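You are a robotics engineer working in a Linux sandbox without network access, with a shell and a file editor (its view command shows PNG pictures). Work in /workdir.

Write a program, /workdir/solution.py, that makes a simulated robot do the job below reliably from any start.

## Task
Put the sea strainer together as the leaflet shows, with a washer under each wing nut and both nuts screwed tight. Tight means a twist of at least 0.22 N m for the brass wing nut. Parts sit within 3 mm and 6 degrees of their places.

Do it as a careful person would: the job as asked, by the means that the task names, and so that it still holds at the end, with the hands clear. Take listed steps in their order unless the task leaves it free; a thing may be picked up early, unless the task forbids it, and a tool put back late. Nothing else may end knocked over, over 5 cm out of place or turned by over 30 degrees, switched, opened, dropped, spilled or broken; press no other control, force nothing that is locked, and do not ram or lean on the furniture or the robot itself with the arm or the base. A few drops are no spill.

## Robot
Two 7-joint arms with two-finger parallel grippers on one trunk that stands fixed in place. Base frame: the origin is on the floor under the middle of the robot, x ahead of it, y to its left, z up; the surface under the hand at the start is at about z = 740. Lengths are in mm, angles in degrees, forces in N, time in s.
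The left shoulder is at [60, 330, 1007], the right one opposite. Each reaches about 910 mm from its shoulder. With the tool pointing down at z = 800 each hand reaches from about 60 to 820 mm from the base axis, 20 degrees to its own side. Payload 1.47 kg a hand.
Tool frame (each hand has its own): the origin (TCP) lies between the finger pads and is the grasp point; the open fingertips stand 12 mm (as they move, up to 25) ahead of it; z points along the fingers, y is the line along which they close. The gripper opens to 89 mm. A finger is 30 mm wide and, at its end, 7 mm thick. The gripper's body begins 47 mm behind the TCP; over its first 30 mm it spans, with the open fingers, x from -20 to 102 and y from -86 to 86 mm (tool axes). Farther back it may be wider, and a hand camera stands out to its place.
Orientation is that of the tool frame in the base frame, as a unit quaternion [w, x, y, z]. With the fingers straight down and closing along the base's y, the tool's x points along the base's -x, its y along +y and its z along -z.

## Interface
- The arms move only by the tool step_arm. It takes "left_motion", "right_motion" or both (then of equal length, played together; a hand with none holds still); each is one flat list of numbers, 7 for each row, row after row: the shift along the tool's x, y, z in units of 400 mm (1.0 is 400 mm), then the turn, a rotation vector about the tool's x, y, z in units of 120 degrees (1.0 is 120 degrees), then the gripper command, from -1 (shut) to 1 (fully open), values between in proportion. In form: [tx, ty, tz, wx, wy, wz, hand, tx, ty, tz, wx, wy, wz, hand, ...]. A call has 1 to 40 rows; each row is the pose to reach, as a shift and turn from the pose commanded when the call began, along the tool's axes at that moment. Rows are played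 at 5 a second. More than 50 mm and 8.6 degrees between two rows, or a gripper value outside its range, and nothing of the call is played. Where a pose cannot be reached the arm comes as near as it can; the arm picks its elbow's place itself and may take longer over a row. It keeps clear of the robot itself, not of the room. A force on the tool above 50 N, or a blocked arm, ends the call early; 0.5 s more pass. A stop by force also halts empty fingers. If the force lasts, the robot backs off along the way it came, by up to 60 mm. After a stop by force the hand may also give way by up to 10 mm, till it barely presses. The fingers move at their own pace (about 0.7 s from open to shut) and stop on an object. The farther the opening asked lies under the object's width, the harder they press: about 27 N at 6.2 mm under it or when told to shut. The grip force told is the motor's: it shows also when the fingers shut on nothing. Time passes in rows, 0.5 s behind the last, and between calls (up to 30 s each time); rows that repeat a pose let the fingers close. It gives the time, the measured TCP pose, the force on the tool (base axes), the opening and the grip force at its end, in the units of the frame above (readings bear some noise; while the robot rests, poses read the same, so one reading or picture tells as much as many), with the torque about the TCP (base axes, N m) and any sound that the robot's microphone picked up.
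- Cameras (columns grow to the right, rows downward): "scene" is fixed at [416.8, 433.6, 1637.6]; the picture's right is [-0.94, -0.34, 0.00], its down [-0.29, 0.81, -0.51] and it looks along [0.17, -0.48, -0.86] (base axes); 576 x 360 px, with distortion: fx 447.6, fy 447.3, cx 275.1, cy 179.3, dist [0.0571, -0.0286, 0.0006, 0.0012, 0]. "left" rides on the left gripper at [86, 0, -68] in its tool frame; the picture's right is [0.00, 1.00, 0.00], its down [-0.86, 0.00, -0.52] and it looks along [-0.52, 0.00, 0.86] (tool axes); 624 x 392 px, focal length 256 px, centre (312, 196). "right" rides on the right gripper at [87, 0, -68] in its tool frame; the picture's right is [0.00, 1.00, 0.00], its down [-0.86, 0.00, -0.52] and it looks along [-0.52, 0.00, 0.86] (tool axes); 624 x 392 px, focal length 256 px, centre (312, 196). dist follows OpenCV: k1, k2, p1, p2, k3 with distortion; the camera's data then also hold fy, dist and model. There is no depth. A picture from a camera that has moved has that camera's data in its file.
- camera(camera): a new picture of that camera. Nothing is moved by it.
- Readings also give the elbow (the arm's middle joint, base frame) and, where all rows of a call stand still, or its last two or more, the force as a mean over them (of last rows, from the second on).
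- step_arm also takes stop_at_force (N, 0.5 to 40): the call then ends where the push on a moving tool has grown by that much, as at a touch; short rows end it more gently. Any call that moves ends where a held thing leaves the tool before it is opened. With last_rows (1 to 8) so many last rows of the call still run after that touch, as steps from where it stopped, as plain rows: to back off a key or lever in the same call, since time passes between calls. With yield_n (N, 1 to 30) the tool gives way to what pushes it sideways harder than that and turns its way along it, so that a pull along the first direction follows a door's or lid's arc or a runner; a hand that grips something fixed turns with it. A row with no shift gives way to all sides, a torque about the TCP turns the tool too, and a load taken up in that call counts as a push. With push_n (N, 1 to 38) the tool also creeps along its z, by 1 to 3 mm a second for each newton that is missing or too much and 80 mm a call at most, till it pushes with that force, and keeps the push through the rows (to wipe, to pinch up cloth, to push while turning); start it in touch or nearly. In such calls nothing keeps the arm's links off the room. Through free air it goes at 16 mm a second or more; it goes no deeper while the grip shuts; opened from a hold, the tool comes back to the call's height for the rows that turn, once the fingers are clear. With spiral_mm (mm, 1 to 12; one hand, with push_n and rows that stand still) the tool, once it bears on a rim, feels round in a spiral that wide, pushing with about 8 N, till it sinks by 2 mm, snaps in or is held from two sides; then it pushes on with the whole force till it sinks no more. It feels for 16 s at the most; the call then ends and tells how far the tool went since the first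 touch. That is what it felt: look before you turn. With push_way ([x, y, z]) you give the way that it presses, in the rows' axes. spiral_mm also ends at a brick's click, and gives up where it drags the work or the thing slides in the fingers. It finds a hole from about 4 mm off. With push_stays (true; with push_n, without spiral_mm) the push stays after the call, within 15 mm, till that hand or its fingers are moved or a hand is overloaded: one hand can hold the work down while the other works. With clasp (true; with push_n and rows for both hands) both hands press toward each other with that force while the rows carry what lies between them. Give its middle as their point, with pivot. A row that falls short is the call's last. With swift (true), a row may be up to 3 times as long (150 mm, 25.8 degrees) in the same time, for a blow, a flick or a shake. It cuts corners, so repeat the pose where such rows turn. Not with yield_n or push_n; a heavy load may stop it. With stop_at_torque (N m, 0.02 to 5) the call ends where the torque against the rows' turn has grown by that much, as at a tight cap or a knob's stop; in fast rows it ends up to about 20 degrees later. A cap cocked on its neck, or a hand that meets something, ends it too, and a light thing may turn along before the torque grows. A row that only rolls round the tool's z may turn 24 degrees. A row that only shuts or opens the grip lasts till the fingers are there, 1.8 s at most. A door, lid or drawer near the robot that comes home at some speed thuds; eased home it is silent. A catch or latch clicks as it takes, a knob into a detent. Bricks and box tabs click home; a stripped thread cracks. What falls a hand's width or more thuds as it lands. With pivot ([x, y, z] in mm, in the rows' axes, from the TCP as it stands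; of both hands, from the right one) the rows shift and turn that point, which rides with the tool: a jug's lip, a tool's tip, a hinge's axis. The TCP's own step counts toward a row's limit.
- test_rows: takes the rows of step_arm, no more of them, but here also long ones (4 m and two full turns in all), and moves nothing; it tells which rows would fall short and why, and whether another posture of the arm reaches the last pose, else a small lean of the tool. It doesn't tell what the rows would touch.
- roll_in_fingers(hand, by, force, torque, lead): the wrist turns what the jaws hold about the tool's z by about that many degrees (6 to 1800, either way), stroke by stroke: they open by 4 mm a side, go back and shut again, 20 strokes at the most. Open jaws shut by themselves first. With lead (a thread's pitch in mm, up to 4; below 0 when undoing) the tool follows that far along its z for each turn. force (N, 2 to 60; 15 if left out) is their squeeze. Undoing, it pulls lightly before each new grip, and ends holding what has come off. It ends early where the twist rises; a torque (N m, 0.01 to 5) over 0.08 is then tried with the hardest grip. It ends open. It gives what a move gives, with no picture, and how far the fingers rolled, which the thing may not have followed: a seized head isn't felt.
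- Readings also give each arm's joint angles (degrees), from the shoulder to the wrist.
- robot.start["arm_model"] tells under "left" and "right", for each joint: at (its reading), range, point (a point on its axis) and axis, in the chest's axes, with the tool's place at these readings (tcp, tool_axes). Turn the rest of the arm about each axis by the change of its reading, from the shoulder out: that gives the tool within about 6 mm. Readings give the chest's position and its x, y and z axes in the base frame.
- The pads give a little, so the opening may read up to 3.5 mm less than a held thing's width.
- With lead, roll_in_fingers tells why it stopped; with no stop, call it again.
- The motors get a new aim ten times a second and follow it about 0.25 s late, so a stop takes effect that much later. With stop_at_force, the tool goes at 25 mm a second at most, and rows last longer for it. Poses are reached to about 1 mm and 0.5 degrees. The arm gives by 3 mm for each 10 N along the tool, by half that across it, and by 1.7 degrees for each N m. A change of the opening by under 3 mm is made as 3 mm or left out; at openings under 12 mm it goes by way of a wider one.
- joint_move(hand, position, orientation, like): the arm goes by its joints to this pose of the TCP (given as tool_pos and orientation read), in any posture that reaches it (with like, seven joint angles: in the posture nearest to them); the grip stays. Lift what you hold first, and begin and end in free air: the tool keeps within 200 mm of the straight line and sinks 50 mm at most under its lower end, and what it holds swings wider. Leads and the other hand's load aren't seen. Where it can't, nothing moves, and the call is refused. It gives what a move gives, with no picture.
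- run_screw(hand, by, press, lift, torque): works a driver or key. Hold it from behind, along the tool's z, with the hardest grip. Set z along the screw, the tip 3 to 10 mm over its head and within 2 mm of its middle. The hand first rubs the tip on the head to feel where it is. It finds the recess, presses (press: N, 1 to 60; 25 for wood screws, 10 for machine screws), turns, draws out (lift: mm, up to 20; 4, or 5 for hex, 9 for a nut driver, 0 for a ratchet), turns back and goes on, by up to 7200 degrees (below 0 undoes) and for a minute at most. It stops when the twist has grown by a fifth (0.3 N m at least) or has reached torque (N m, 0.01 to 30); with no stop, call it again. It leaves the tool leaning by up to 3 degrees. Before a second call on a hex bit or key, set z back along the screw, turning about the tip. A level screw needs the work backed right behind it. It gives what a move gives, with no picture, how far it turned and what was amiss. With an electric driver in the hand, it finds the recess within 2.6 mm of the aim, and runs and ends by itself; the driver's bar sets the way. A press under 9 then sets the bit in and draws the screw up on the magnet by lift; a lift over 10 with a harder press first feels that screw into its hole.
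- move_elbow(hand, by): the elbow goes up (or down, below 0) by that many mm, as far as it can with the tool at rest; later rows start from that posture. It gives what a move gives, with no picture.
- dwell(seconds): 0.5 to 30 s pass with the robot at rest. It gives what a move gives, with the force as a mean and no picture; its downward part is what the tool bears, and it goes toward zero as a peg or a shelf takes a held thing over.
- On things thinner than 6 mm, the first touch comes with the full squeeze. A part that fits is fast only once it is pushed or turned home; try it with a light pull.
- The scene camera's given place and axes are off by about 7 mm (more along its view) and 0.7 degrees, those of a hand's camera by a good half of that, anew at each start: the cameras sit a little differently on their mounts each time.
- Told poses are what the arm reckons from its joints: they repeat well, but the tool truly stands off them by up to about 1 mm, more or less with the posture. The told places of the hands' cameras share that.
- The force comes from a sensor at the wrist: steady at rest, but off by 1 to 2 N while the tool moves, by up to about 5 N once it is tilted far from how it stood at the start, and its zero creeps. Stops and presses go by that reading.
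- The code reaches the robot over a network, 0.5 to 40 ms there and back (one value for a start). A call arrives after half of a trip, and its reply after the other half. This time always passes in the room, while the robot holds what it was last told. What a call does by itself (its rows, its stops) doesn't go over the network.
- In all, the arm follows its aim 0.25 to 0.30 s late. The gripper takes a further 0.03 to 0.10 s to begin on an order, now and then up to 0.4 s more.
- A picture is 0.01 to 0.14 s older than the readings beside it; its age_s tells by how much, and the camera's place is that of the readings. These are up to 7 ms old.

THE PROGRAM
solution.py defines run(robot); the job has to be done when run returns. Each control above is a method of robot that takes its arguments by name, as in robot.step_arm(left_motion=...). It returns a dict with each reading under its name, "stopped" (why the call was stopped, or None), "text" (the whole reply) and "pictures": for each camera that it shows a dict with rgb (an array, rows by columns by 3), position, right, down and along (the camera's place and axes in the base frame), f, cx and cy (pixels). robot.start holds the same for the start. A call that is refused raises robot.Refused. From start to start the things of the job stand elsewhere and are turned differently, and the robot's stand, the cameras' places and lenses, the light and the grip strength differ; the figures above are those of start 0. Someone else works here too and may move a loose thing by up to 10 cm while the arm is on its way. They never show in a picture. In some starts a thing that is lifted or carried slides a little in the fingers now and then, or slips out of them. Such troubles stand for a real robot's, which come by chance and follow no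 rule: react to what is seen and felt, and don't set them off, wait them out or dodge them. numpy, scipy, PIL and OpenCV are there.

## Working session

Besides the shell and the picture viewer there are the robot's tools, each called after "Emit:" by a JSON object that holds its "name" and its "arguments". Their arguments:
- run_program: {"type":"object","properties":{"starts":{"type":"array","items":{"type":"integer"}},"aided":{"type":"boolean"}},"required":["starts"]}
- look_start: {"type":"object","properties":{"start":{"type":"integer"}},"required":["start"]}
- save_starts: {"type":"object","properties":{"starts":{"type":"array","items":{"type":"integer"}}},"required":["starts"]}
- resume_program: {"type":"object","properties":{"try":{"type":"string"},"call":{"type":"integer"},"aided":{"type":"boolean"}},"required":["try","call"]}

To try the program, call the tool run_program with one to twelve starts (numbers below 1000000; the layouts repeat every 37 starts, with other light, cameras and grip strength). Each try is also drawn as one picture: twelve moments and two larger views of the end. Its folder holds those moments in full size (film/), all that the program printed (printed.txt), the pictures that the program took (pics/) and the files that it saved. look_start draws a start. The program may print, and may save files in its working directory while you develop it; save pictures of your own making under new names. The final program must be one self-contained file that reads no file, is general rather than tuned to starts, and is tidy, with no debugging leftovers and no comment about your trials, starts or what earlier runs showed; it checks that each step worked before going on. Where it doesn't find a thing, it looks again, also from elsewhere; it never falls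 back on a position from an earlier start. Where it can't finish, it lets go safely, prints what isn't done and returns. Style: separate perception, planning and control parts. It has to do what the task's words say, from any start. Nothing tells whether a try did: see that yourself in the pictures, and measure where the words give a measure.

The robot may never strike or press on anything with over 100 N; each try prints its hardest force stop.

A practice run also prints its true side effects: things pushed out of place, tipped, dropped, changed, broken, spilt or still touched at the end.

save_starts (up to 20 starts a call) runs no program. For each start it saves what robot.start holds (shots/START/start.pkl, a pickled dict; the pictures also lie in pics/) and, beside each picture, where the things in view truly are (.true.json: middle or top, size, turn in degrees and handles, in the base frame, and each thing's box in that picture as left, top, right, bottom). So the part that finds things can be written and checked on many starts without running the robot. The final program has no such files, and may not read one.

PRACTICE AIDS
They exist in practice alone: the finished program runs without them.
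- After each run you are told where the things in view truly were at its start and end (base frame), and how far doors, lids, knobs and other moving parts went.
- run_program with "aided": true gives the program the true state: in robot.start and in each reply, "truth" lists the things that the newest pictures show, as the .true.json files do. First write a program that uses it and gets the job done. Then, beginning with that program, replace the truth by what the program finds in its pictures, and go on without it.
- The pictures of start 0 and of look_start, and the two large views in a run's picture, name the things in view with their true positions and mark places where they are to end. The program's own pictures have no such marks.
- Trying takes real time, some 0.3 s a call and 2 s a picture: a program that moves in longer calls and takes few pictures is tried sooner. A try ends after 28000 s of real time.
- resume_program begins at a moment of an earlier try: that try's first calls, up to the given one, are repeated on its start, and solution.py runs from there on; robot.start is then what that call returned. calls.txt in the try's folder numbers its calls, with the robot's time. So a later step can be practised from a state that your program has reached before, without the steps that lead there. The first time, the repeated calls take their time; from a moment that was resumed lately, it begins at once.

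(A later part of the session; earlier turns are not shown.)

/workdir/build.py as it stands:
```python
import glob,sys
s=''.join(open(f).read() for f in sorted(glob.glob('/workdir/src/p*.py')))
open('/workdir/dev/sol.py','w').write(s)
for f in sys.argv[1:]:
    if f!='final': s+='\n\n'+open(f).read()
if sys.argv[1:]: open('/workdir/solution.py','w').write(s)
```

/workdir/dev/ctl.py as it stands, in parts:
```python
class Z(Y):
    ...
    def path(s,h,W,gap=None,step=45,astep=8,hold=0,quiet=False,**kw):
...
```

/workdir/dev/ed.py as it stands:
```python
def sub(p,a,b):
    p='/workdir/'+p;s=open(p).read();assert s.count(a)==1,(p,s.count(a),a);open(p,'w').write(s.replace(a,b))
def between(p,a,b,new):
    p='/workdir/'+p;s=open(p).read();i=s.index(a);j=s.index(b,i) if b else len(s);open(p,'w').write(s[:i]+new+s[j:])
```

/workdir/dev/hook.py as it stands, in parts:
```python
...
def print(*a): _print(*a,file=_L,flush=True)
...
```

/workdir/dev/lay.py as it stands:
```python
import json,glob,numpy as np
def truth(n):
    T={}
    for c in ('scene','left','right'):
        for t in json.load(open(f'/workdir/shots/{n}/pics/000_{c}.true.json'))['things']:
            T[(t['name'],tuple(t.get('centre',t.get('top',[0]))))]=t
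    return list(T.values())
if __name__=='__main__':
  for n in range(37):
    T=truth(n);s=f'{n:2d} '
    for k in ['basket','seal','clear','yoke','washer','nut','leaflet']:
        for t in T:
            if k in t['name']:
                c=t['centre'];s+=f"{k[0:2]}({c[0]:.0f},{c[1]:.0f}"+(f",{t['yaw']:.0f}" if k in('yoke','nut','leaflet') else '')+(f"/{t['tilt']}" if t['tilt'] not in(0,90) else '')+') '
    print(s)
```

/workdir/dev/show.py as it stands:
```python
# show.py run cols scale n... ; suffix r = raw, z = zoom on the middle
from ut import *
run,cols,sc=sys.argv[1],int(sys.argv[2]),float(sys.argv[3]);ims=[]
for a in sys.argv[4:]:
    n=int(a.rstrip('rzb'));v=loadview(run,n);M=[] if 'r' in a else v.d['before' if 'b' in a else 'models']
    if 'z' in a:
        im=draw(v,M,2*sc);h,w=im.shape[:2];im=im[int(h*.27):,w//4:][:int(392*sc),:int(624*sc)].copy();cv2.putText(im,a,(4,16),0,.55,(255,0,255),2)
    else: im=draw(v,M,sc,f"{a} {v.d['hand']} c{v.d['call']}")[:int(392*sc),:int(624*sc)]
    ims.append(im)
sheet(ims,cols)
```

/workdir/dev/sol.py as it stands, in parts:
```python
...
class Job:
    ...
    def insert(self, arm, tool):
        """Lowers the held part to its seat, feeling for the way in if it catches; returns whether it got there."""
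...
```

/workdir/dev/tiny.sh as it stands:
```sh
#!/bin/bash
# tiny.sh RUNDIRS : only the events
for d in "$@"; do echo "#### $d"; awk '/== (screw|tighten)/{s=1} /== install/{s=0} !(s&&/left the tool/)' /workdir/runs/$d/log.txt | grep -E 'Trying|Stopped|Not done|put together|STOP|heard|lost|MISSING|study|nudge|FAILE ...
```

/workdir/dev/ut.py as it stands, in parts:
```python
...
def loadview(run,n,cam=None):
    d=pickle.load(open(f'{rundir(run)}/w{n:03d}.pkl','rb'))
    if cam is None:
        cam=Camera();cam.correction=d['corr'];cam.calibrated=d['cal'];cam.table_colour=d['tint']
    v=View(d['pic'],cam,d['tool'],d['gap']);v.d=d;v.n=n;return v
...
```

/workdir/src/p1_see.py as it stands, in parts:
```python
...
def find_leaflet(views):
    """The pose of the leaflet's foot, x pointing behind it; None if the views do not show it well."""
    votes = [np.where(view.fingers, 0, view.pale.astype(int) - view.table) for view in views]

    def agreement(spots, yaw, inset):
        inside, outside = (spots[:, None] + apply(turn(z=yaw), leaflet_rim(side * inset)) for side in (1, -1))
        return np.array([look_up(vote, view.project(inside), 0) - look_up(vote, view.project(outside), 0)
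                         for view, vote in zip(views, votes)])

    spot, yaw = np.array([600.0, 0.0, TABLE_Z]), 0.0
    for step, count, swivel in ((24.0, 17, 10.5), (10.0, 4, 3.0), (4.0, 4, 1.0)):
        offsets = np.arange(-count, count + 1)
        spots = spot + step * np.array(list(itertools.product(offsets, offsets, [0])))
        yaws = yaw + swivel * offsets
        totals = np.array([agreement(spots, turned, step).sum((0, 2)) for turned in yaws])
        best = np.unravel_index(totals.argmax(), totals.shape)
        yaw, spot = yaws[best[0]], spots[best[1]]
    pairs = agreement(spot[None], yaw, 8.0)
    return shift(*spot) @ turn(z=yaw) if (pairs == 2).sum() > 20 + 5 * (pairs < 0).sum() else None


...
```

```bash
cd /workdir; python dev/lay.py | cut -c1-200; head -12 runs/033_start5/log.txt | cut -c1-120; W=150 dev/tiny.sh 033_start5
```

```text
 0 ba(493,207) se(678,221/10) cl(654,86) yo(750,-266,-99/4) wa(635,-192) wa(635,-248) nu(731,-95,-9) nu(609,-131,-23) 
 1 ba(584,-43) se(667,-300) cl(724,-174) yo(624,211,98) wa(717,143) wa(715,198) nu(525,95,-99) nu(561,35,163) le(392,-10,89) 
 2 ba(607,138) se(561,277/6) cl(377,-78) yo(663,-212,-91/7) wa(585,-192) wa(585,-248) nu(434,42,84) nu(397,-246,-59) 
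 3 ba(410,8) se(511,219) cl(359,149) yo(657,-225,-97) wa(585,-142) wa(585,-198) nu(669,-50,154) nu(429,-101,-169) 
 4 ba(589,-146) se(620,217) cl(722,57) yo(831,-308,-58/5) wa(685,-242) wa(685,-298) nu(577,-62,129) nu(605,-294,140) 
 5 ba(734,-101) se(688,132) cl(495,238) yo(718,-246,-82) wa(635,-192) wa(635,-248) nu(491,-35,-13) nu(910,-233,-106) 
 6 ba(444,-158) se(602,210) cl(409,139) yo(682,-113,-88/4) wa(585,-142) wa(585,-198) nu(541,-276,140) nu(448,30,175) 
 7 ba(414,-11) se(590,312/8) cl(499,168) yo(715,-203,-85/3) wa(585,-142) wa(585,-198) nu(496,-149,44) nu(529,-314,129) 
 8 ba(729,70) se(620,151/7) cl(716,-70) yo(705,-235,-114/10) wa(584,-241) wa(585,-298) nu(438,-169,110) nu(489,-293,103) 
 9 ba(611,143) se(547,289) cl(732,99) yo(716,-307,-93/6) wa(635,-192) wa(635,-247) nu(485,131,110) nu(839,-278,148) 
10 ba(474,201) se(509,310) cl(665,136) yo(653,-245,-93/10) wa(585,-142) wa(585,-198) nu(480,87,-125) nu(721,-53,-113) 
11 ba(456,151) se(603,131) cl(730,113) yo(752,-187,-73/8) wa(634,-194) wa(629,-248) nu(447,-76,96) nu(495,-12,-76) 
12 ba(454,191) se(496,364) cl(636,276) yo(675,-109,-93) wa(585,-42) wa(585,-98) nu(524,-212,141) nu(497,15,145) 
13 ba(410,194) se(535,384/6) cl(649,204) yo(686,-80,-90/5) wa(581,-94) wa(576,-148) nu(705,45,-7) nu(389,-177,-75) 
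14 ba(518,90) se(639,279/6) cl(632,139) yo(685,-230,-90/3) wa(585,-192) wa(585,-248) nu(674,53,-158) nu(457,-179,107) 
15 ba(465,290) se(621,365) cl(466,153) yo(700,-190,-93/9) wa(585,-92) wa(585,-148) nu(557,-38,-158) nu(732,-47,-164) 
16 ba(447,-176) se(501,264) cl(476,59) yo(667,-310,-97) wa(585,-192) wa(585,-248) nu(521,-359,-45) nu(474,-287,66) 
17 ba(436,-117) se(596,346/6) cl(644,132) yo(705,-105,-57/3) wa(589,-141) wa(585,-198) nu(386,-17,-41) nu(672,27,176) 
18 ba(470,-9) se(754,178) cl(707,-115) yo(718,-335,-77/3) wa(585,-242) wa(585,-298) nu(687,7,49) nu(469,-181,-124) 
19 ba(527,167) se(568,329/6) cl(708,122) yo(717,-203,-81/3) wa(585,-142) wa(585,-198) nu(548,-275,-95) nu(421,81,-79) 
20 ba(492,44) se(567,308) cl(680,144) yo(717,-242,-97/3) wa(631,-144) wa(642,-200) nu(547,-33,95) nu(523,-177,-95) 
21 ba(768,85) se(630,160/5) cl(522,-30) yo(757,-259,-90/8) wa(685,-242) wa(685,-298) nu(645,-183,-6) nu(527,-202,-171) 
22 ba(775,56) se(652,234) cl(454,5) yo(717,-192,-91/3) wa(637,-93) wa(635,-148) nu(512,-159,-161) nu(564,-230,83) 
23 ba(599,204) se(711,294/6) cl(753,112) yo(744,-162,-85/12) wa(635,-92) wa(635,-148) nu(443,38,161) nu(394,-37,-24) 
24 ba(564,148) se(683,184/1) cl(698,47) yo(785,-311,-86) wa(635,-242) wa(636,-296) nu(494,-244,33) nu(565,-340,-46) 
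25 ba(680,226) se(757,371/6) cl(463,155) yo(730,-56,-82/7) wa(627,-42) wa(638,-98) nu(525,-14,-74) nu(546,-131,19) 
26 ba(413,145) se(717,257) cl(664,107) yo(699,-139,-66/8) wa(585,-142) wa(585,-198) nu(519,-267,42) nu(386,-229,16) 
27 ba(418,217) se(572,171/6) cl(732,10) yo(726,-278,-111/3) wa(585,-242) wa(585,-298) nu(411,26,-70) nu(565,23,-9) 
28 ba(695,-10) se(529,254/2) cl(665,114) yo(692,-178,-85/11) wa(585,-142) wa(585,-198) nu(481,-149,-159) nu(513,-288,56) 
29 ba(495,49) se(784,262) cl(486,217) yo(715,-245,-91) wa(629,-195) wa(640,-248) nu(485,-40,33) nu(439,-198,59) 
30 ba(453,113) se(515,418) cl(705,155) yo(701,-129,-112/4) wa(585,-42) wa(585,-98) nu(449,-78,-56) nu(512,-169,-110) 
31 ba(503,-215) se(499,246) cl(677,34) yo(684,-249,-92/8) wa(585,-242) wa(585,-298) nu(542,25,-33) nu(696,-74,-146) 
32 ba(366,84) se(571,344/5) cl(647,149) yo(690,-190,-67/4) wa(583,-143) wa(585,-198) nu(492,-135,-48) nu(470,-268,170) 
33 ba(537,270) se(542,423/6) cl(420,103) yo(675,-55,-72) wa(585,-42) wa(585,-98) nu(541,-226,-66) nu(481,-145,-7) 
34 ba(553,29) se(664,451/7) cl(543,284) yo(744,-80,-92/11) wa(635,-42) wa(635,-98) nu(749,52,38) nu(422,-41,-137) 
35 ba(481,104) se(538,229) cl(726,82) yo(714,-150,-60/4) wa(594,-90) wa(585,-148) nu(475,-245,90) nu(379,64,-19) 
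36 ba(648,24) se(663,296) cl(426,157) yo(727,-118,-116/7) wa(585,-42) wa(585,-98) nu(409,2,-11) nu(659,169,-23) 
[3]   untwist right [ 19.6 -50.4 -25.8 135.1 -19.4  92.1 -95.7] -> [ -19.8  -43.1   -1.9  136.    -1.3   87.1 -118.6]
[32] body [620.  -40.4 740. ] 0.16 [(array([ 2.2,  1.8, -2.3]), [0.28, 0.18, -0.22]), (array([0.5, 1. , 0.6]), [0.21, 0.
[32]    yoke 0.82 [ 718.9 -246.4  751.3] tl1 | err[ 0.9 -0.4 -0.7] tl0 dyaw-0.2
[32]    lid 0.93 [495.  237.6 757.6] tl0 | err[-0.  -0.4 -0.4] tl0
[32]    basket 0.74 [ 734.6 -100.6  782.8] tl0 | err[ 0.6  0.4 -0.2] tl0 dyaw0.4
[32]    seal 0.85 [687.5 131.2 742.7] tl1 | err[-0.5 -0.8  0.7] tl0
[32]    nut 0.90 [490.9 -35.9 749.1] tl89 | err[-0.1 -0.9  0.1] tl90 dyaw-0.1
[32]    nut 0.86 [ 909.2 -230.1  749.3] tl88 | err[-0.8  2.9  0.3] tl90 dyaw4.0
[32]    washer 0.84 [ 635.7 -248.6  748. ] tl1 | err[ 0.7 -0.6 -1. ] tl0
[32]    washer 0.90 [ 635.5 -191.9  749.9] tl3 | err[0.5 0.1 0.9] tl0
[32] == install ('basket',) clock 39.8 real 66 cpu 19
[38] take v11 right [ 736.2 -101.8  837. ] hd143 ln24 seats w8 e0 c17 sc0.75 [ 734.3 -100.1  783.3] tl1 | err[0.3 0.9 0.
#### 033_start5
[32] <basket> [56] <seal> [83] <lid> [104] <yoke> [128] <washer> [150] <washer> [171] <nut> [285] <nut> The strainer is put together and both nuts are tight.
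[568] == end clock 821.7
```

```bash
cd /workdir; python - <<'E'
import sys; sys.path.insert(0,'dev')
from ed import *
sub('src/p1_see.py','(pairs == 2).sum() > 20 + 5','(pairs == 2).sum() > 28 + 3')
E
python build.py; python build.py dev/hook.py
```

```text
(no output)
```

Emit:
{"name": "run_program", "arguments": {"starts": [130,131,132,133,134,135,136,138,139,140,141,112], "aided": true}}

```text
start 130: the program ran to its end; ended at 814 s after 581 calls; force stops 0; side effects: none; picture: runs/035_start130/film.png
truly, at the start (base frame, mm): strainer basket middle [527.0, 167.0, 783.0], turned -105.0 degrees; lid seal middle [567.0, 329.0, 747.0], turned -90.0 degrees; clear lid middle [708.0, 123.0, 758.0], turned -62.0 degrees; lid yoke middle [717.0, -203.0, 746.0], turned -81.0 degrees; steel washer middle [585.0, -142.0, 749.0], turned -90.0 degrees; steel washer middle [585.0, -198.0, 749.0], turned -90.0 degrees; brass wing nut middle [548.0, -275.0, 749.0], turned -95.0 degrees; brass wing nut middle [421.0, 81.0, 749.0], turned -79.0 degrees
truly, at the end (base frame, mm): lid seal middle [571.0, 10.0, 822.0], turned -123.0 degrees; clear lid middle [570.0, 10.0, 835.0], turned -78.0 degrees; lid yoke middle [570.0, 10.0, 835.0], turned -90.0 degrees; steel washer middle [570.0, -58.0, 840.0], turned 0.0 degrees; steel washer middle [570.0, 78.0, 840.0], turned 25.0 degrees; brass wing nut middle [570.0, -58.0, 852.0], turned -22.0 degrees; brass wing nut middle [570.0, 78.0, 852.0], turned -129.0 degrees

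start 131: the program ran to its end; ended at 828 s after 626 calls; force stops 0; side effects: none; picture: runs/035_start131/film.png
truly, at the start (base frame, mm): strainer basket middle [492.0, 44.0, 783.0], turned 105.0 degrees; lid seal middle [567.0, 308.0, 742.0], turned -54.0 degrees; clear lid middle [680.0, 144.0, 758.0], turned -135.0 degrees; lid yoke middle [717.0, -242.0, 751.0], turned -97.0 degrees; steel washer middle [631.0, -144.0, 749.0], turned -92.0 degrees; steel washer middle [642.0, -200.0, 749.0], turned -89.0 degrees; brass wing nut middle [547.0, -33.0, 749.0], turned 95.0 degrees; brass wing nut middle [523.0, -177.0, 749.0], turned -95.0 degrees
truly, at the end (base frame, mm): lid seal middle [620.0, 10.0, 822.0], turned -86.0 degrees; clear lid middle [620.0, 10.0, 835.0], turned -150.0 degrees; lid yoke middle [620.0, 10.0, 835.0], turned -90.0 degrees; steel washer middle [620.0, -58.0, 840.0], turned -4.0 degrees; steel washer middle [621.0, 78.0, 840.0], turned 0.0 degrees; brass wing nut middle [620.0, -58.0, 852.0], turned -147.0 degrees; brass wing nut middle [620.0, 78.0, 852.0], turned 2.0 degrees

start 132: the program ran to its end; ended at 748 s after 565 calls; force stops 0; side effects: none; picture: runs/035_start132/film.png
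truly, at the start (base frame, mm): strainer basket middle [768.0, 85.0, 783.0], turned -48.0 degrees; lid seal middle [630.0, 160.0, 747.0], turned -106.0 degrees; clear lid middle [522.0, -30.0, 758.0], turned 77.0 degrees; lid yoke middle [757.0, -259.0, 749.0], turned -90.0 degrees; steel washer middle [685.0, -242.0, 749.0], turned -90.0 degrees; steel washer middle [685.0, -298.0, 749.0], turned -90.0 degrees; brass wing nut middle [645.0, -183.0, 749.0], turned -6.0 degrees; brass wing nut middle [527.0, -202.0, 749.0], turned -171.0 degrees
truly, at the end (base frame, mm): strainer basket middle [670.0, -91.0, 797.0], turned -90.0 degrees; lid seal middle [669.0, -90.0, 822.0], turned -123.0 degrees; clear lid middle [671.0, -91.0, 835.0], turned 58.0 degrees; lid yoke middle [671.0, -90.0, 835.0], turned -90.0 degrees; steel washer middle [671.0, -158.0, 840.0], turned -2.0 degrees; steel washer middle [670.0, -22.0, 840.0], turned 1.0 degrees; brass wing nut middle [670.0, -158.0, 852.0], turned -175.0 degrees; brass wing nut middle [670.0, -22.0, 852.0], turned 97.0 degrees

start 133: the program ran to its end; ended at 792 s after 579 calls; force stops 0; side effects: none; picture: runs/035_start133/film.png
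truly, at the start (base frame, mm): strainer basket middle [775.0, 56.0, 783.0], turned -55.0 degrees; lid seal middle [652.0, 234.0, 742.0], turned -67.0 degrees; clear lid middle [454.0, 5.0, 758.0], turned 155.0 degrees; lid yoke middle [717.0, -192.0, 751.0], turned -91.0 degrees; steel washer middle [637.0, -93.0, 749.0], turned -78.0 degrees; steel washer middle [635.0, -148.0, 749.0], turned -90.0 degrees; brass wing nut middle [512.0, -159.0, 749.0], turned -161.0 degrees; brass wing nut middle [564.0, -230.0, 749.0], turned 83.0 degrees
truly, at the end (base frame, mm): lid seal middle [621.0, 59.0, 822.0], turned -83.0 degrees; clear lid middle [621.0, 60.0, 835.0], turned 169.0 degrees; lid yoke middle [621.0, 60.0, 835.0], turned -90.0 degrees; steel washer middle [621.0, 128.0, 840.0], turned 24.0 degrees; steel washer middle [621.0, -8.0, 840.0], turned 0.0 degrees; brass wing nut middle [620.0, -8.0, 852.0], turned -137.0 degrees; brass wing nut middle [620.0, 128.0, 852.0], turned 159.0 degrees

start 134: the program ran to its end; ended at 344 s after 282 calls; force stops 0; side effects: none; picture: runs/035_start134/film.png
truly, at the start (base frame, mm): strainer basket middle [599.0, 204.0, 783.0], turned -83.0 degrees; lid seal middle [711.0, 294.0, 747.0], turned -103.0 degrees; clear lid middle [753.0, 112.0, 758.0], turned -82.0 degrees; lid yoke middle [744.0, -162.0, 751.0], turned -85.0 degrees; steel washer middle [635.0, -92.0, 749.0], turned -90.0 degrees; steel washer middle [635.0, -148.0, 749.0], turned -90.0 degrees; brass wing nut middle [443.0, 38.0, 749.0], turned 161.0 degrees; brass wing nut middle [394.0, -37.0, 749.0], turned -24.0 degrees
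truly, at the end (base frame, mm): lid seal middle [620.0, 61.0, 822.0], turned -118.0 degrees; clear lid middle [621.0, 61.0, 835.0], turned -82.0 degrees; lid yoke middle [620.0, 3.0, 797.0], turned -1.0 degrees; steel washer middle [635.0, -92.0, 749.0], turned -90.0 degrees; steel washer middle [636.0, -148.0, 749.0], turned -92.0 degrees; brass wing nut middle [443.0, 38.0, 749.0], turned 161.0 degrees; brass wing nut middle [394.0, -37.0, 749.0], turned -24.0 degrees

start 135: the program ran to its end; ended at 763 s after 590 calls; force stops 0; side effects: none; picture: runs/035_start135/film.png
truly, at the start (base frame, mm): strainer basket middle [564.0, 148.0, 783.0], turned -3.0 degrees; lid seal middle [683.0, 184.0, 750.0], turned -91.0 degrees; clear lid middle [698.0, 47.0, 758.0], turned -92.0 degrees; lid yoke middle [785.0, -311.0, 744.0], turned -86.0 degrees; steel washer middle [635.0, -242.0, 749.0], turned -90.0 degrees; steel washer middle [636.0, -296.0, 749.0], turned -89.0 degrees; brass wing nut middle [494.0, -244.0, 749.0], turned 33.0 degrees; brass wing nut middle [565.0, -340.0, 749.0], turned -46.0 degrees
truly, at the end (base frame, mm): lid seal middle [620.0, -91.0, 822.0], turned -124.0 degrees; clear lid middle [619.0, -91.0, 835.0], turned -91.0 degrees; lid yoke middle [620.0, -91.0, 835.0], turned -90.0 degrees; steel washer middle [620.0, -158.0, 840.0], turned 180.0 degrees; steel washer middle [620.0, -22.0, 840.0], turned 2.0 degrees; brass wing nut middle [620.0, -22.0, 852.0], turned -120.0 degrees; brass wing nut middle [620.0, -158.0, 852.0], turned -158.0 degrees

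start 136: the program ran to its end; ended at 836 s after 623 calls; force stops 0; side effects: none; picture: runs/035_start136/film.png
truly, at the start (base frame, mm): strainer basket middle [680.0, 226.0, 783.0], turned -133.0 degrees; lid seal middle [757.0, 371.0, 747.0], turned -70.0 degrees; clear lid middle [463.0, 155.0, 758.0], turned -96.0 degrees; lid yoke middle [730.0, -56.0, 749.0], turned -82.0 degrees; steel washer middle [627.0, -42.0, 749.0], turned -93.0 degrees; steel washer middle [638.0, -98.0, 749.0], turned -87.0 degrees; brass wing nut middle [525.0, -14.0, 749.0], turned -74.0 degrees; brass wing nut middle [546.0, -131.0, 749.0], turned 19.0 degrees
truly, at the end (base frame, mm): lid seal middle [619.0, 110.0, 822.0], turned -86.0 degrees; clear lid middle [620.0, 110.0, 835.0], turned -97.0 degrees; lid yoke middle [620.0, 110.0, 835.0], turned 90.0 degrees; steel washer middle [620.0, 42.0, 840.0], turned -5.0 degrees; steel washer middle [621.0, 177.0, 840.0], turned 3.0 degrees; brass wing nut middle [620.0, 178.0, 852.0], turned -10.0 degrees; brass wing nut middle [620.0, 42.0, 852.0], turned -22.0 degrees

start 138: the program ran to its end; ended at 733 s after 555 calls; force stops 0; side effects: none; picture: runs/035_start138/film.png
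truly, at the start (base frame, mm): strainer basket middle [418.0, 217.0, 783.0], turned -151.0 degrees; lid seal middle [572.0, 171.0, 747.0], turned -91.0 degrees; clear lid middle [732.0, 10.0, 758.0], turned -33.0 degrees; lid yoke middle [726.0, -278.0, 746.0], turned -111.0 degrees; steel washer middle [585.0, -242.0, 749.0], turned -90.0 degrees; steel washer middle [585.0, -298.0, 749.0], turned -90.0 degrees; brass wing nut middle [411.0, 26.0, 749.0], turned -70.0 degrees; brass wing nut middle [565.0, 23.0, 749.0], turned -9.0 degrees
truly, at the end (base frame, mm): lid seal middle [570.0, -92.0, 822.0], turned 134.0 degrees; clear lid middle [571.0, -91.0, 835.0], turned -49.0 degrees; lid yoke middle [570.0, -90.0, 835.0], turned -90.0 degrees; steel washer middle [571.0, -158.0, 840.0], turned 3.0 degrees; steel washer middle [571.0, -22.0, 840.0], turned 0.0 degrees; brass wing nut middle [570.0, -22.0, 852.0], turned -24.0 degrees; brass wing nut middle [570.0, -158.0, 852.0], turned 25.0 degrees

start 139: the program ran to its end; ended at 805 s after 565 calls; force stops 0; side effects: none; picture: runs/035_start139/film.png
truly, at the start (base frame, mm): strainer basket middle [695.0, -10.0, 783.0], turned -56.0 degrees; lid seal middle [529.0, 254.0, 744.0], turned -92.0 degrees; clear lid middle [665.0, 114.0, 758.0], turned -161.0 degrees; lid yoke middle [692.0, -178.0, 751.0], turned -85.0 degrees; steel washer middle [585.0, -142.0, 749.0], turned -90.0 degrees; steel washer middle [585.0, -198.0, 749.0], turned -90.0 degrees; brass wing nut middle [481.0, -149.0, 749.0], turned -159.0 degrees; brass wing nut middle [513.0, -288.0, 749.0], turned 56.0 degrees
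truly, at the end (base frame, mm): lid seal middle [571.0, 9.0, 822.0], turned -123.0 degrees; clear lid middle [570.0, 9.0, 835.0], turned -176.0 degrees; lid yoke middle [570.0, 9.0, 835.0], turned -90.0 degrees; steel washer middle [570.0, -58.0, 840.0], turned 0.0 degrees; steel washer middle [571.0, 78.0, 840.0], turned 1.0 degrees; brass wing nut middle [570.0, -58.0, 852.0], turned -134.0 degrees; brass wing nut middle [570.0, 78.0, 852.0], turned 84.0 degrees

start 140: the program ran to its end; ended at 774 s after 556 calls; force stops 0; side effects: none; picture: runs/035_start140/film.png
truly, at the start (base frame, mm): strainer basket middle [495.0, 49.0, 783.0], turned 178.0 degrees; lid seal middle [784.0, 262.0, 742.0], turned -108.0 degrees; clear lid middle [487.0, 217.0, 758.0], turned -118.0 degrees; lid yoke middle [715.0, -245.0, 752.0], turned -91.0 degrees; steel washer middle [629.0, -195.0, 749.0], turned -88.0 degrees; steel washer middle [640.0, -248.0, 749.0], turned -91.0 degrees; brass wing nut middle [485.0, -40.0, 749.0], turned 33.0 degrees; brass wing nut middle [439.0, -198.0, 749.0], turned 59.0 degrees
truly, at the end (base frame, mm): lid seal middle [620.0, -39.0, 822.0], turned -140.0 degrees; clear lid middle [620.0, -40.0, 835.0], turned -148.0 degrees; lid yoke middle [620.0, -41.0, 835.0], turned -89.0 degrees; steel washer middle [620.0, 28.0, 840.0], turned 6.0 degrees; steel washer middle [620.0, -108.0, 840.0], turned 1.0 degrees; brass wing nut middle [620.0, -108.0, 852.0], turned -105.0 degrees; brass wing nut middle [620.0, 28.0, 852.0], turned -23.0 degrees

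start 141: the program ran to its end; ended at 256 s after 197 calls; force stops 0; side effects: none; picture: runs/035_start141/film.png
truly, at the start (base frame, mm): strainer basket middle [453.0, 113.0, 783.0], turned -161.0 degrees; lid seal middle [515.0, 418.0, 742.0], turned -59.0 degrees; clear lid middle [705.0, 155.0, 758.0], turned 177.0 degrees; lid yoke middle [701.0, -129.0, 750.0], turned -112.0 degrees; steel washer middle [585.0, -42.0, 749.0], turned -90.0 degrees; steel washer middle [585.0, -98.0, 749.0], turned -90.0 degrees; brass wing nut middle [449.0, -78.0, 749.0], turned -56.0 degrees; brass wing nut middle [512.0, -169.0, 749.0], turned -110.0 degrees
truly, at the end (base frame, mm): strainer basket middle [569.0, 110.0, 797.0], turned -90.0 degrees; lid seal middle [570.0, 109.0, 822.0], turned -94.0 degrees; clear lid middle [705.0, 155.0, 758.0], turned 177.0 degrees; lid yoke middle [701.0, -129.0, 750.0], turned -112.0 degrees; steel washer middle [585.0, -42.0, 749.0], turned -90.0 degrees; steel washer middle [585.0, -98.0, 749.0], turned -90.0 degrees; brass wing nut middle [449.0, -78.0, 749.0], turned -56.0 degrees; brass wing nut middle [512.0, -169.0, 749.0], turned -110.0 degrees

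start 112: the program ran to its end; ended at 904 s after 672 calls; force stops 0; side effects: none; picture: runs/035_start112/film.png
truly, at the start (base frame, mm): strainer basket middle [584.0, -43.0, 783.0], turned -178.0 degrees; lid seal middle [667.0, -300.0, 750.0], turned 88.0 degrees; clear lid middle [724.0, -174.0, 758.0], turned 176.0 degrees; lid yoke middle [624.0, 211.0, 752.0], turned 98.0 degrees; steel washer middle [717.0, 143.0, 749.0], turned 93.0 degrees; steel washer middle [715.0, 198.0, 749.0], turned 90.0 degrees; brass wing nut middle [525.0, 95.0, 749.0], turned -99.0 degrees; brass wing nut middle [561.0, 35.0, 749.0], turned 163.0 degrees; strainer leaflet middle [392.0, -10.0, 873.0], turned 89.0 degrees
truly, at the end (base frame, mm): lid seal middle [731.0, -11.0, 822.0], turned -158.0 degrees; clear lid middle [731.0, -10.0, 835.0], turned -137.0 degrees; lid yoke middle [731.0, -9.0, 835.0], turned 90.0 degrees; steel washer middle [731.0, -78.0, 840.0], turned 84.0 degrees; steel washer middle [731.0, 58.0, 840.0], turned -1.0 degrees; brass wing nut middle [730.0, 58.0, 852.0], turned 44.0 degrees; brass wing nut middle [730.0, -78.0, 852.0], turned 61.0 degrees; screw box middle [340.0, 490.0, 765.0], turned 95.0 degrees; protection tape middle [340.0, -540.0, 764.0], turned 90.0 degrees
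```

```bash
cd /workdir; W=170 dev/tiny.sh $(cd runs; ls -d 035_*)
```

```text
#### 035_start112
[32] <basket> [69] <seal> Trying again: the seal did not come up well.
[110] <lid> [131] <yoke> [155] <washer> [178] <washer> [199] <nut> [326] <nut> [374] STOP stopped in row 9 (left hand): the held thing left the tool
Trying again: the nut slipped out of the fingers.
[374] lost nut v77 [513.3 292.8 757.1]
[408] STOP stopped in row 6 (left hand): the held thing left the tool
Trying again: the nut slipped out of the fingers.
[408] lost nut v84 [564.4 249.4 790.6]
[426] STOP stopped in row 15 (left hand): the held thing left the tool
Trying again: the nut slipped out of the fingers.
[426] lost nut v88 [533.7 271.6 752.1]
The strainer is put together and both nuts are tight.
[672] == end clock 903.6
#### 035_start130
[31] <basket> [53] insert False [569.9 12.1 854. ] hd-90 ln1 off [-1.8 -1.3 4.1] F [1.8 0.2 5.2] gap 7.9
[65] <seal> [91] <lid> [112] <yoke> [127] STOP stopped in row 7 (right hand): the held thing left the tool
Trying again: the yoke slipped out of the fingers.
[127] lost yoke v31 [641.1 -95.8 823.1]
[152] <washer> [174] <washer> [198] <nut> [309] <nut> The strainer is put together and both nuts are tight.
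[581] == end clock 814.0
#### 035_start131
[33] <basket> [54] <seal> [82] <lid> [103] <yoke> [118] STOP stopped in row 13 (right hand): the held thing left the tool
Trying again: the yoke slipped out of the fingers.
[118] lost yoke v28 [619.7 9.5 877. ]
[143] <washer> [165] <washer> [187] <nut> [300] <nut> [313] STOP stopped in row 7 (left hand): the held thing left the tool
Trying again: the nut slipped out of the fingers.
[313] lost nut v66 [489.7 -76.4 776.5]
The strainer is put together and both nuts are tight.
[626] == end clock 827.7
#### 035_start132
[30] <basket> [55] <seal> [61] lost seal v16 [629.6 159.7 746.4]
[68] STOP stopped in row 4 (left hand): the held thing left the tool
Trying again: the seal slipped out of the fingers.
[68] lost seal v17 [605.1 220.3 757. ]
[97] <lid> [109] lost washer v27 [ 684.9 -299. 749.1]
[127] <yoke> [148] <washer> [169] <washer> [192] <nut> [300] <nut> The strainer is put together and both nuts are tight.
[565] == end clock 748.0
#### 035_start133
[32] <basket> [56] <seal> [80] <lid> [107] <yoke> [130] <washer> [154] <washer> [178] <nut> [290] <nut> The strainer is put together and both nuts are tight.
[578] == end clock 791.7
#### 035_start134
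[32] <basket> [55] <seal> [65] STOP stopped in row 4 (left hand): the held thing left the tool
Trying again: the seal slipped out of the fingers.
[65] lost seal v16 [710. 293.7 762. ]
[95] <lid> [122] <yoke> [137] STOP stopped in row 7 (right hand): the held thing left the tool
Trying again: the yoke slipped out of the fingers.
[137] lost yoke v33 [ 588. -165.5 776.7]
[142] lost washer v34 [ 635.5 -148.6 747.8]
[155] STOP stopped in row 18 (right hand): the held thing left the tool
Trying again: the yoke slipped out of the fingers.
[155] lost yoke v37 [617. -14. 873.7]
Stopped: no yoke was found.
Not done: the yoke is not in its place; the nut is not in its place; the nut is not in its place; the washer is not in its place; the washer is not in its place; a wing n
[282] == end clock 344.1
#### 035_start135
[31] <basket> [52] <seal> Trying again: the seal did not come up well.
[93] <lid> [114] <yoke> [129] STOP stopped in row 8 (right hand): the held thing left the tool
Trying again: the yoke slipped out of the fingers.
[129] lost yoke v31 [ 674.6 -214.3 836.6]
[142] STOP stopped in row 1 (right hand): the held thing left the tool
Trying again: the fingers did not close on the yoke.
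Trying again: the fingers did not close on the yoke.
Trying again: the right arm fell short of its pose.
[182] <washer> [203] <washer> [224] <nut> [334] <nut> The strainer is put together and both nuts are tight.
[590] == end clock 762.6
#### 035_start136
[33] <basket> [42] lost basket v11 [678.5 225.5 783.9]
[62] <seal> Trying again: the fingers did not close on the seal.
[98] <lid> [119] <yoke> Trying again: no hand got a good way to the yoke.
[219] <washer> [240] <washer> [261] <nut> [373] <nut> The strainer is put together and both nuts are tight.
[623] == end clock 835.9
#### 035_start138
[35] <basket> [56] <seal> [83] <lid> [104] <yoke> [127] <washer> [149] <washer> [170] <nut> [290] <nut> The strainer is put together and both nuts are tight.
[555] == end clock 732.8
#### 035_start139
[32] <basket> [59] <seal> [84] <lid> [106] <yoke> [129] <washer> [150] <washer> [172] <nut> [276] <nut> The strainer is put together and both nuts are tight.
[565] == end clock 805.1
#### 035_start140
[34] <basket> [55] <seal> [83] <lid> [104] <yoke> [127] <washer> [148] <washer> [170] <nut> [282] <nut> The strainer is put together and both nuts are tight.
[556] == end clock 774.1
#### 035_start141
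[33] <basket> [57] <seal> [70] STOP stopped in row 13 (left hand): the held thing left the tool
Trying again: the seal slipped out of the fingers.
[70] lost seal v17 [569.6 109.3 869.6]
Stopped: no seal was found.
Not done: the yoke is not in its place; the lid is not in its place; the seal is not in its place; the nut is not in its place; the nut is not in its place; the washer is
[197] == end clock 256.2
```

```bash
cd /workdir; sed -n '/install (.yoke/,$p' runs/035_start134/log.txt | cut -c1-210 | head -70; echo; sed -n '/install (.lid/,$p' runs/035_start141/log.txt | cut -c1-210 | head -40; grep leaflet runs/035_start141/log.txt; head -12 runs/035_start141/log.txt | cut -c1-120
```

```text
[122] == install ('yoke',) clock 164.8 real 215 cpu 29
[130] take v32 right [ 745.5 -110.3  774.2] hd-175 ln13 DETOUR w56 e0 c124 sc0.89 [ 745.8 -162.   751.3] tl12 | err[1.8 0.  0.3] tl12 dyaw0.8
[133]   closed 54.7 28.0 z 774.8 F [ 0.  -0.2 -0.3]
[135]   held v33 0.93/0.7 slid [-7.6  0.6  4.4] [ 2.8 -4.9  4.9] [ 739.4 -162.8  760.6] tl18 | err[ 1.4  0.2 -1.4] tl18 dyaw1.8
[137]     STOP stopped in row 7 (right hand): the held thing left the tool; the commanded pose is now the measured one
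Trying again: the yoke slipped out of the fingers.
[137]   lost yoke v33 [ 588.  -165.5  776.7]
[142]   lost washer v34 [ 635.5 -148.6  747.8]
[148] take v36 right [ 615.4 -166.7  767.1] hd81 ln12 seats w70 e0 c7 sc0.89 [ 618.7 -164.7  750.8] tl11 | err[ 1.7  0.3 -0.2] tl11 dyaw-1.1
[151]   closed 69.8 27.7 z 767.6 F [ 0.2 -0.1 -0.4]
[153]   held v37 0.95/0.9 slid [-0.1 -0.3  0.7] [ 0.1 -0.  -0. ] [ 619.2 -165.   766.6] tl11 | err[ 1.2  0.  -0.4] tl11 dyaw-1.1
[155]     STOP stopped in row 18 (right hand): the held thing left the tool; the commanded pose is now the measured one
Trying again: the yoke slipped out of the fingers.
[155]   lost yoke v37 [617.  -14.  873.7]
[169]   untwist right [ 21.6 -51.6 -26.8 135.6 -20.7  92.4 135.8] -> [-23.4 -43.3   0.7 136.2   0.3  86.9 109.7]
Stopped: no yoke was found.
Not done: the yoke is not in its place; the nut is not in its place; the nut is not in its place; the washer is not in its place; the washer is not in its place; a wing nut is not tight; a wing nut is not tight
[282] == end clock 344.1 real 352 cpu 47

[33] leaflet [796.  24.] 3.0
[20]   untwist left [ 24.9 -52.7 -27.9 134.9 -22.   93.8 138.2] -> [-23.2 -43.2   0.3 136.    0.3  87.2 109.5]
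[33] leaflet [796.  24.] 3.0
[33] body [569.9 110.1 740. ] 0.18 [(array([0.4, 1.4, 0. ]), [-0.12, 0.03, -0.02]), (array([-0.4,  1.7, -1.6]), [0.07, -
[33]    yoke 0.94 [ 701.7 -128.8  749.2] tl4 | err[ 0.7  0.2 -0.8] tl4 dyaw0.5
[33]    lid 0.91 [702.9 153.8 747. ] tl179 | err[ -2.1  -1.2 -11. ] tl0
[33]    basket 0.78 [453.1 112.7 783. ] tl1 | err[ 0.1 -0.3 -0. ] tl0 dyaw0.3
[33]    seal 0.88 [514.4 417.4 742.9] tl0 | err[-0.6 -0.6  0.9] tl0
[33]    nut 0.82 [ 513.  -169.1  748.9] tl93 | err[ 1.  -0.1 -0.1] tl90 dyaw2.2
[33]    nut 0.85 [448.9 -77.3 749.4] tl90 | err[-0.1  0.7  0.4] tl90 dyaw1.2
[33]    washer 0.90 [585.2 -97.6 749.5] tl2 | err[0.2 0.4 0.5] tl0
[33]    washer 0.90 [584.9 -41.7 748.6] tl3 | err[-0.1  0.3 -0.4] tl0
[33] == install ('basket',) clock 39.6 real 73 cpu 20
```

```bash
cd /workdir/dev; python show.py 035_start141 3 0.85 18r 19r 20r 21r 22r 23r; cp ../v/m.png ../v/a.png; python show.py 035_start134 3 0.85 38r 39r 40r 41r 42r 43r; python - <<'E'
import cv2,numpy as np
cv2.imwrite('/workdir/v/m.png',np.vstack([cv2.imread('/workdir/v/a.png'),cv2.imread('/workdir/v/m.png')]))
from ut import *
for n in (38,40): print([t for t in loadview('035_start134',n).d['truth'] if 'yoke' in t['name']])
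E
```

```text
[{'name': 'lid yoke', 'centre': [620.0, 3.0, 797.0], 'size': [160.0, 70.0, 8.0], 'yaw': -1.0, 'tilt': 92, 'foot_top_z': [725.0, 869.0]}]
[{'name': 'lid yoke', 'centre': [620.0, 3.0, 797.0], 'size': [160.0, 70.0, 8.0], 'yaw': -1.0, 'tilt': 92, 'foot_top_z': [725.0, 869.0]}]
```

View /workdir/v/m.png

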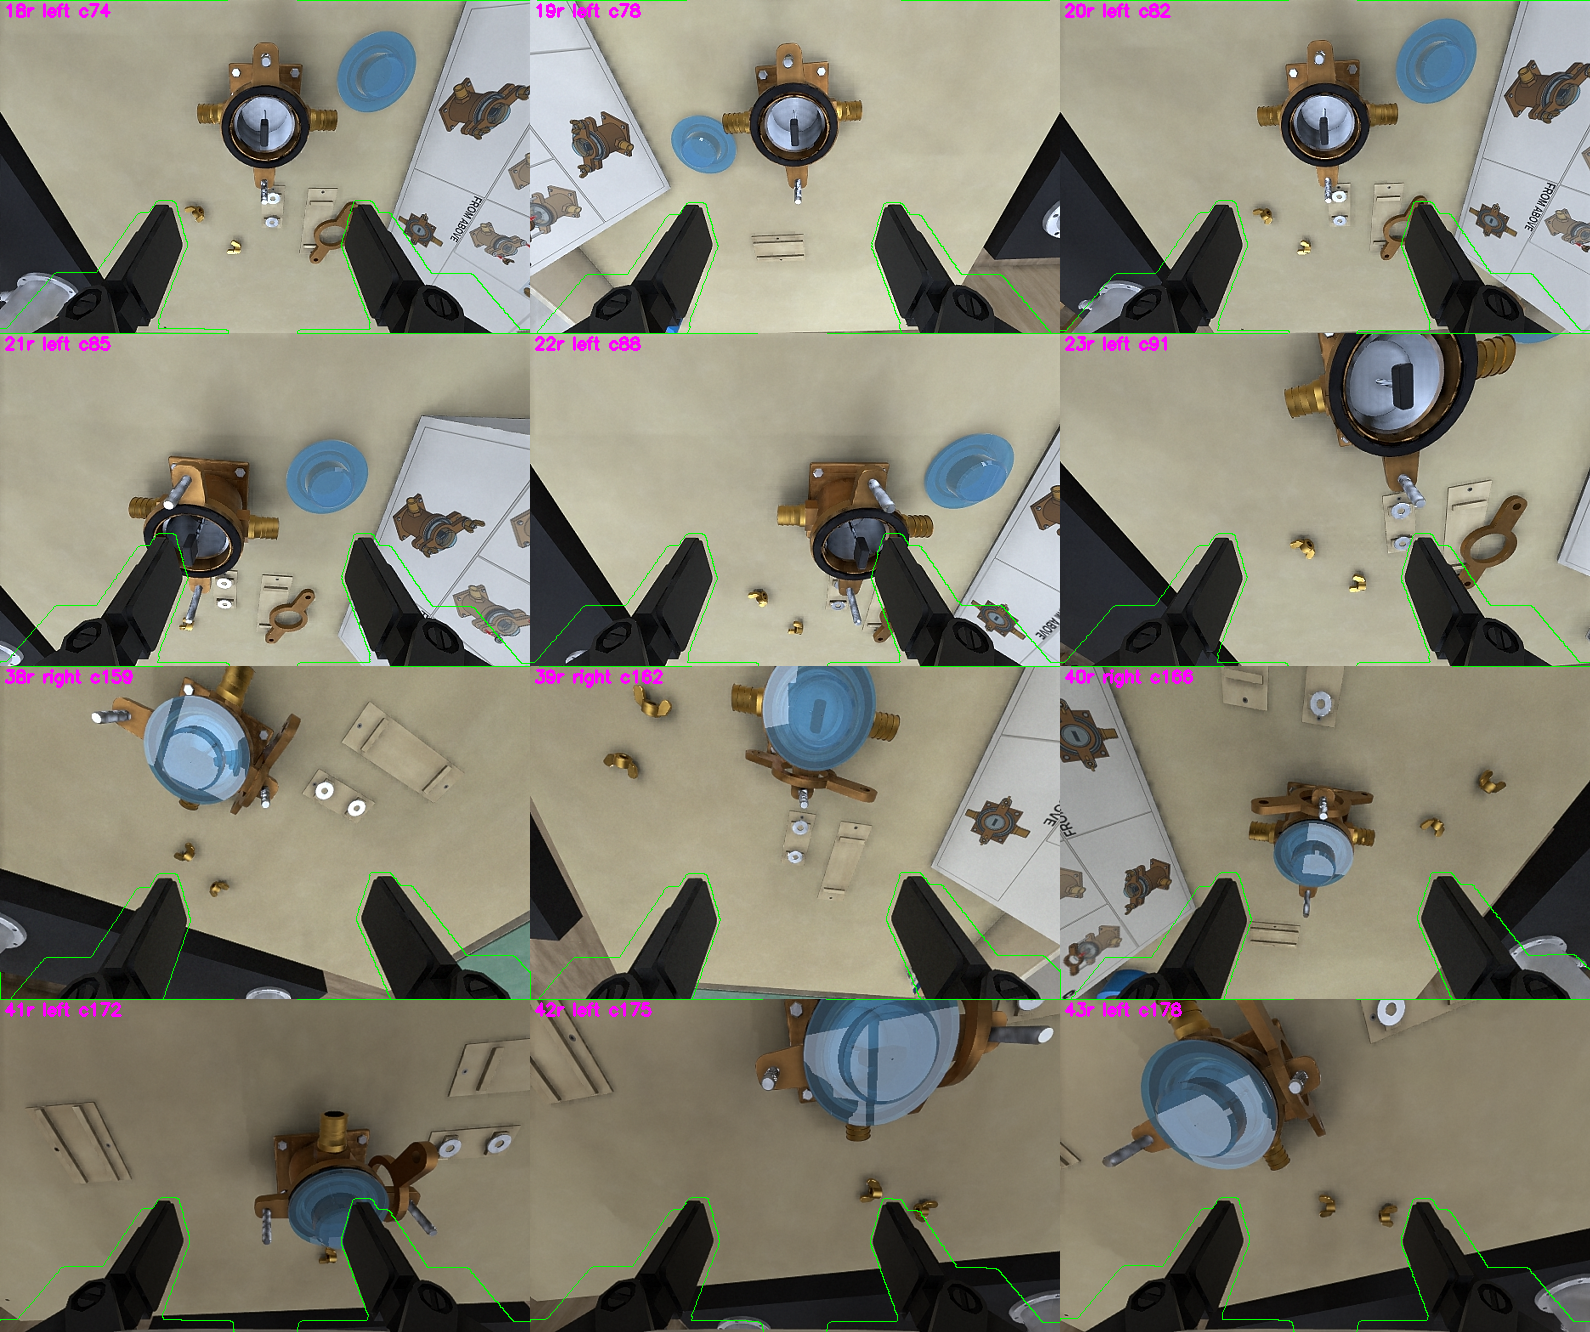

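```bash
cd /workdir; sed -n '/install (.yoke/,/install (.washer/p' runs/035_start135/log.txt | cut -c1-190; echo;  sed -n '/install (.seal/,/install (.washer/p' runs/035_start136/log.txt | grep -v -e held -e untwist| cut -c1-190; echo; sed -n '/install (.basket/,/install (.seal/p' runs/035_start130/log.txt | cut -c1-190; echo; grep -h -A3 'left the tool' runs/03[0345]*/log.txt | grep ' lost ' | awk '{print $3}' | sort | uniq -c; ls -d runs/03[0345]* | wc -l
```

```text
[114] == install ('yoke',) clock 155.0 real 190 cpu 28
[122] take v30 right [ 783.8 -258.2  765.4] hd-176 ln16 DETOUR w56 e0 c120 sc0.89 [ 785.2 -310.4  744.7] tl1 | err[0.2 0.6 0.7] tl0 dyaw-0.3
[125]   closed 55.2 19.7 z 767.0 F [-1.1 -0.7  3.1]
[127]   held v31 0.59/0.7 slid [-7.7 -0.4  2. ] [ 0.5 -1.2  4.9] [ 778.  -310.1  756.8] tl2 | err[2.  0.9 2.8] tl7 dyaw1.2
[129]     STOP stopped in row 8 (right hand): the held thing left the tool; the commanded pose is now the measured one
Trying again: the yoke slipped out of the fingers.
[129]   lost yoke v31 [ 674.6 -214.3  836.6]
[139] take v34 right [ 683.9 -234.4  765.1] hd-96 ln5 seats w70 e0 c1 sc0.88 [ 684.7 -235.5  749.7] tl5 | err[-0.3 -0.5 -0.3] tl5 dyaw0.6
[142]     STOP stopped in row 1 (right hand): the held thing left the tool; the commanded pose is now the measured one
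[143]   closed 0.0 14.6 z 765.7 F [-0.1 -0.3 -0.2]
Trying again: the fingers did not close on the yoke.
[155] take v37 right [ 686.  -229.4  765.2] hd85 ln5 seats w70 e0 c31 sc0.88 [ 686.9 -230.6  749.8] tl5 | err[ 0.9 -0.6 -0.2] tl5 dyaw0.3
[158]   closed 0.0 15.6 z 773.7 F [ 2.  -1.5 10.1]
Trying again: the fingers did not close on the yoke.
Trying again: the right arm fell short of its pose.
[167] take v39 right [ 710.8 -234.2  764.2] hd80 ln7 seats w70 e0 c1 sc0.94 [ 712.5 -235.3  748.9] tl7 | err[ 0.5 -0.3 -0.1] tl8 dyaw0.7
[170]   closed 69.9 20.0 z 763.8 F [-0.3 -0.3  0. ]
[172]   held v40 0.96/0.9 slid [-0.6 -0.7  0.7] [ 0.4 -0.3 -0.2] [ 712.9 -234.8  763.9] tl8 | err[ 0.9  1.2 -0.1] tl8 dyaw0.7
[175]   held v41 0.98/0.9 slid [-0.1 -0.2  0.3] [-0.  -0.1  0. ] [619.2 -89.9 870. ] tl0 | err[ 1.2  1.1 -1. ] tl1 dyaw-0.0
[178]   insert True [619.7 -90.5 851.5] hd90 ln1 off [ 0.8 -0.8 -1.3] F [-0.5 -0.5  1.4] gap 69.9
[178]   let_go [620.5 -91.3 850.2] hd90 ln1 gap 69.9 F [-0.5 -0.5  1.4]
[182]   on_seat v42 0.94/0.7 [ 0.3 -0.6 -1. ] [620.9 -90.4 834.5] tl0 | err[ 0.9  0.6 -0.5] tl0 dyaw-0.0
[182] == install ('washer', 1) clock 239.4 real 259 cpu 37

[62] == install ('seal',) clock 102.0 real 163 cpu 26
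[68] take v18 left [723.1 349.9 774.7] hd-60 ln6 seats w10 e0 c6 sc0.85 [755.3 371.1 747.2] tl6 | err[-1.7  0.1  0.2] tl6
[71]   closed 0.0 22.9 z 775.5 F [ 0.3 -0.2  0.7]
Trying again: the fingers did not close on the seal.
[79] take v20 left [709.9 379.3 772.8] hd-90 ln6 seats w10 e0 c3 sc0.87 [748.1 379.2 746.2] tl6 | err[-1.9  0.2 -0.8] tl5
[82]   closed 10.5 27.6 z 773.8 F [0.2 0.2 0.4]
[90]   insert True [584.8 130.8 850.3] hd-121 ln2 off [ 0.  -0.3 -1.3] F [0.3 0.2 0.6] gap 10.5
[90]   let_go [584.8 130.5 849. ] hd-121 ln2 gap 10.5 F [0.3 0.2 0.6]
[94]   on_seat v23 0.86/0.8 [-0.8  0.6 -0. ] [617.8 110.6 821.7] tl1 | err[-1.2  0.6 -0.3] tl0
[98]   on_seat v24 0.90/0.8 [-0.6  0.7 -0.7] [618.9 110.1 821.1] tl1 | err[-0.1  0.1 -0.9] tl0
[98] == install ('lid',) clock 140.2 real 190 cpu 28
[104] take v26 left [462.1 156.  780. ] hd60 ln1 seats w50 e0 c0 sc0.95 [462.  155.6 758.5] tl1 | err[-1.   0.6  0.5] tl0
[107]   closed 49.7 27.6 z 780.5 F [0.  0.4 0.3]
[115]   insert True [619.6 111.1 857.5] hd59 ln1 off [ 0.4  0.8 -0.2] F [0.  0.  0.5] gap 49.7
[115]   let_go [620.  111.9 857.3] hd58 ln1 gap 49.7 F [0.  0.  0.5]
[119]   on_seat v29 0.89/1.0 [0.4 1.2 0.6] [620.3 111.  835.1] tl2 | err[0.3 0.  0.1] tl0
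[119] == install ('yoke',) clock 164.8 real 208 cpu 29
Trying again: no hand got a good way to the yoke.
[182] take v44 right [ 740.  -108.4  768.8] hd-172 ln10 DETOUR w56 e0 c120 sc0.90 [728.6 -57.2 749. ] tl7 | err[-1.4 -1.2  0. ] tl7 dyaw0.3
[185]   closed 55.6 27.5 z 770.5 F [-1.   0.   4.1]
[192]   let_go [391.2   4.4 778.5] hd-0 ln19 gap 53.2 F [ 0.   0.4 -2.5]
[204] take v47 left [398.8 -47.7 759.6] hd97 ln0 seats w70 e0 c0 sc0.95 [398.7 -47.7 744.2] tl0 | err[-0.3  0.3  0.2] tl0 dyaw0.3
[207]   closed 70.0 27.7 z 759.8 F [-0.2  0.5  0. ]
[215]   insert True [619.2 109.4 852.2] hd90 ln1 off [-0.5  0.9 -1.3] F [ 0.   0.3 -1.3] gap 70.0
[215]   let_go [618.7 110.3 850.9] hd90 ln1 gap 70.0 F [ 0.   0.3 -1.3]
[219]   on_seat v50 0.90/0.8 [-0.8  0.7 -1.2] [618.7 110.6 834.1] tl0 | err[-0.3  0.6 -0.9] tl0 dyaw0.1
[219] == install ('washer', 1) clock 304.5 real 311 cpu 44

[31] == install ('basket',) clock 36.9 real 114 cpu 22
[39] take v11 left [525.5 167.3 834.3] hd-105 ln0 seats w8 e0 c0 sc0.82 [525.4 167.7 782.9] tl0 | err[-1.6  0.7 -0.1] tl0 dyaw0.2
[42]   closed 7.9 27.8 z 835.1 F [-0.2 -0.4  0.4]
[44]   held v12 0.69/0.7 slid [-0.4 -0.3  0.1] [-0.1  0.4  0. ] [525.  166.8 799.2] tl1 | err[-2.  -0.2 -0.8] tl0 dyaw0.0
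[47]   held v13 0.84/0.7 slid [ 0.9 -0.5  4.2] [-0.   0.3 -0.1] [569.2  11.9 905.7] tl0 | err[-0.8  0.9 -0.3] tl1 dyaw0.1
[49]   held v14 0.86/0.8 slid [ 0.1 -0.3  0.8] [0.  0.3 0. ] [568.5  10.1 909.1] tl0 | err[-1.5  0.1 -0.9] tl1 dyaw0.0
[53]     the left tool went since the first touch: [-2.3, -0.7, -0.5]
[53]   pressed [568.1  10.8 858.1] [1.8 0.2 5.2]
[53]   insert False [569.9  12.1 854. ] hd-90 ln1 off [-1.8 -1.3  4.1] F [1.8 0.2 5.2] gap 7.9
[55]   held v15 0.82/0.8 slid [2.4 3.4 3.2] [-2.1  1.3  0.9] [566.6   9.6 906.4] tl2 | err[-1.4  0.6  0.4] tl2 dyaw-0.6
[58]   held v16 0.88/0.8 slid [-0.3  0.4  0.9] [-0.2  0.1 -0. ] [568.5   9.5 908.4] tl0 | err[-1.5  0.5 -0.6] tl2 dyaw-1.0
[61]   insert True [570.4  12.7 858.2] hd-89 ln3 off [-0.   0.9  0.6] F [ 0.4 -0.6  0.7] gap 7.9
[61]   let_go [570.4  13.6 858.8] hd-89 ln3 gap 7.9 F [ 0.4 -0.6  0.7]
[65]   on_seat v17 0.90/0.7 [-0.3  0.8 -0.3] [568.5  10.9 796.3] tl0 | err[-1.5 -0.1 -0.7] tl0 dyaw-0.1
[65] == install ('seal',) clock 120.7 real 171 cpu 25

      9 nut
      4 seal
      1 washer
      6 yoke
34
```

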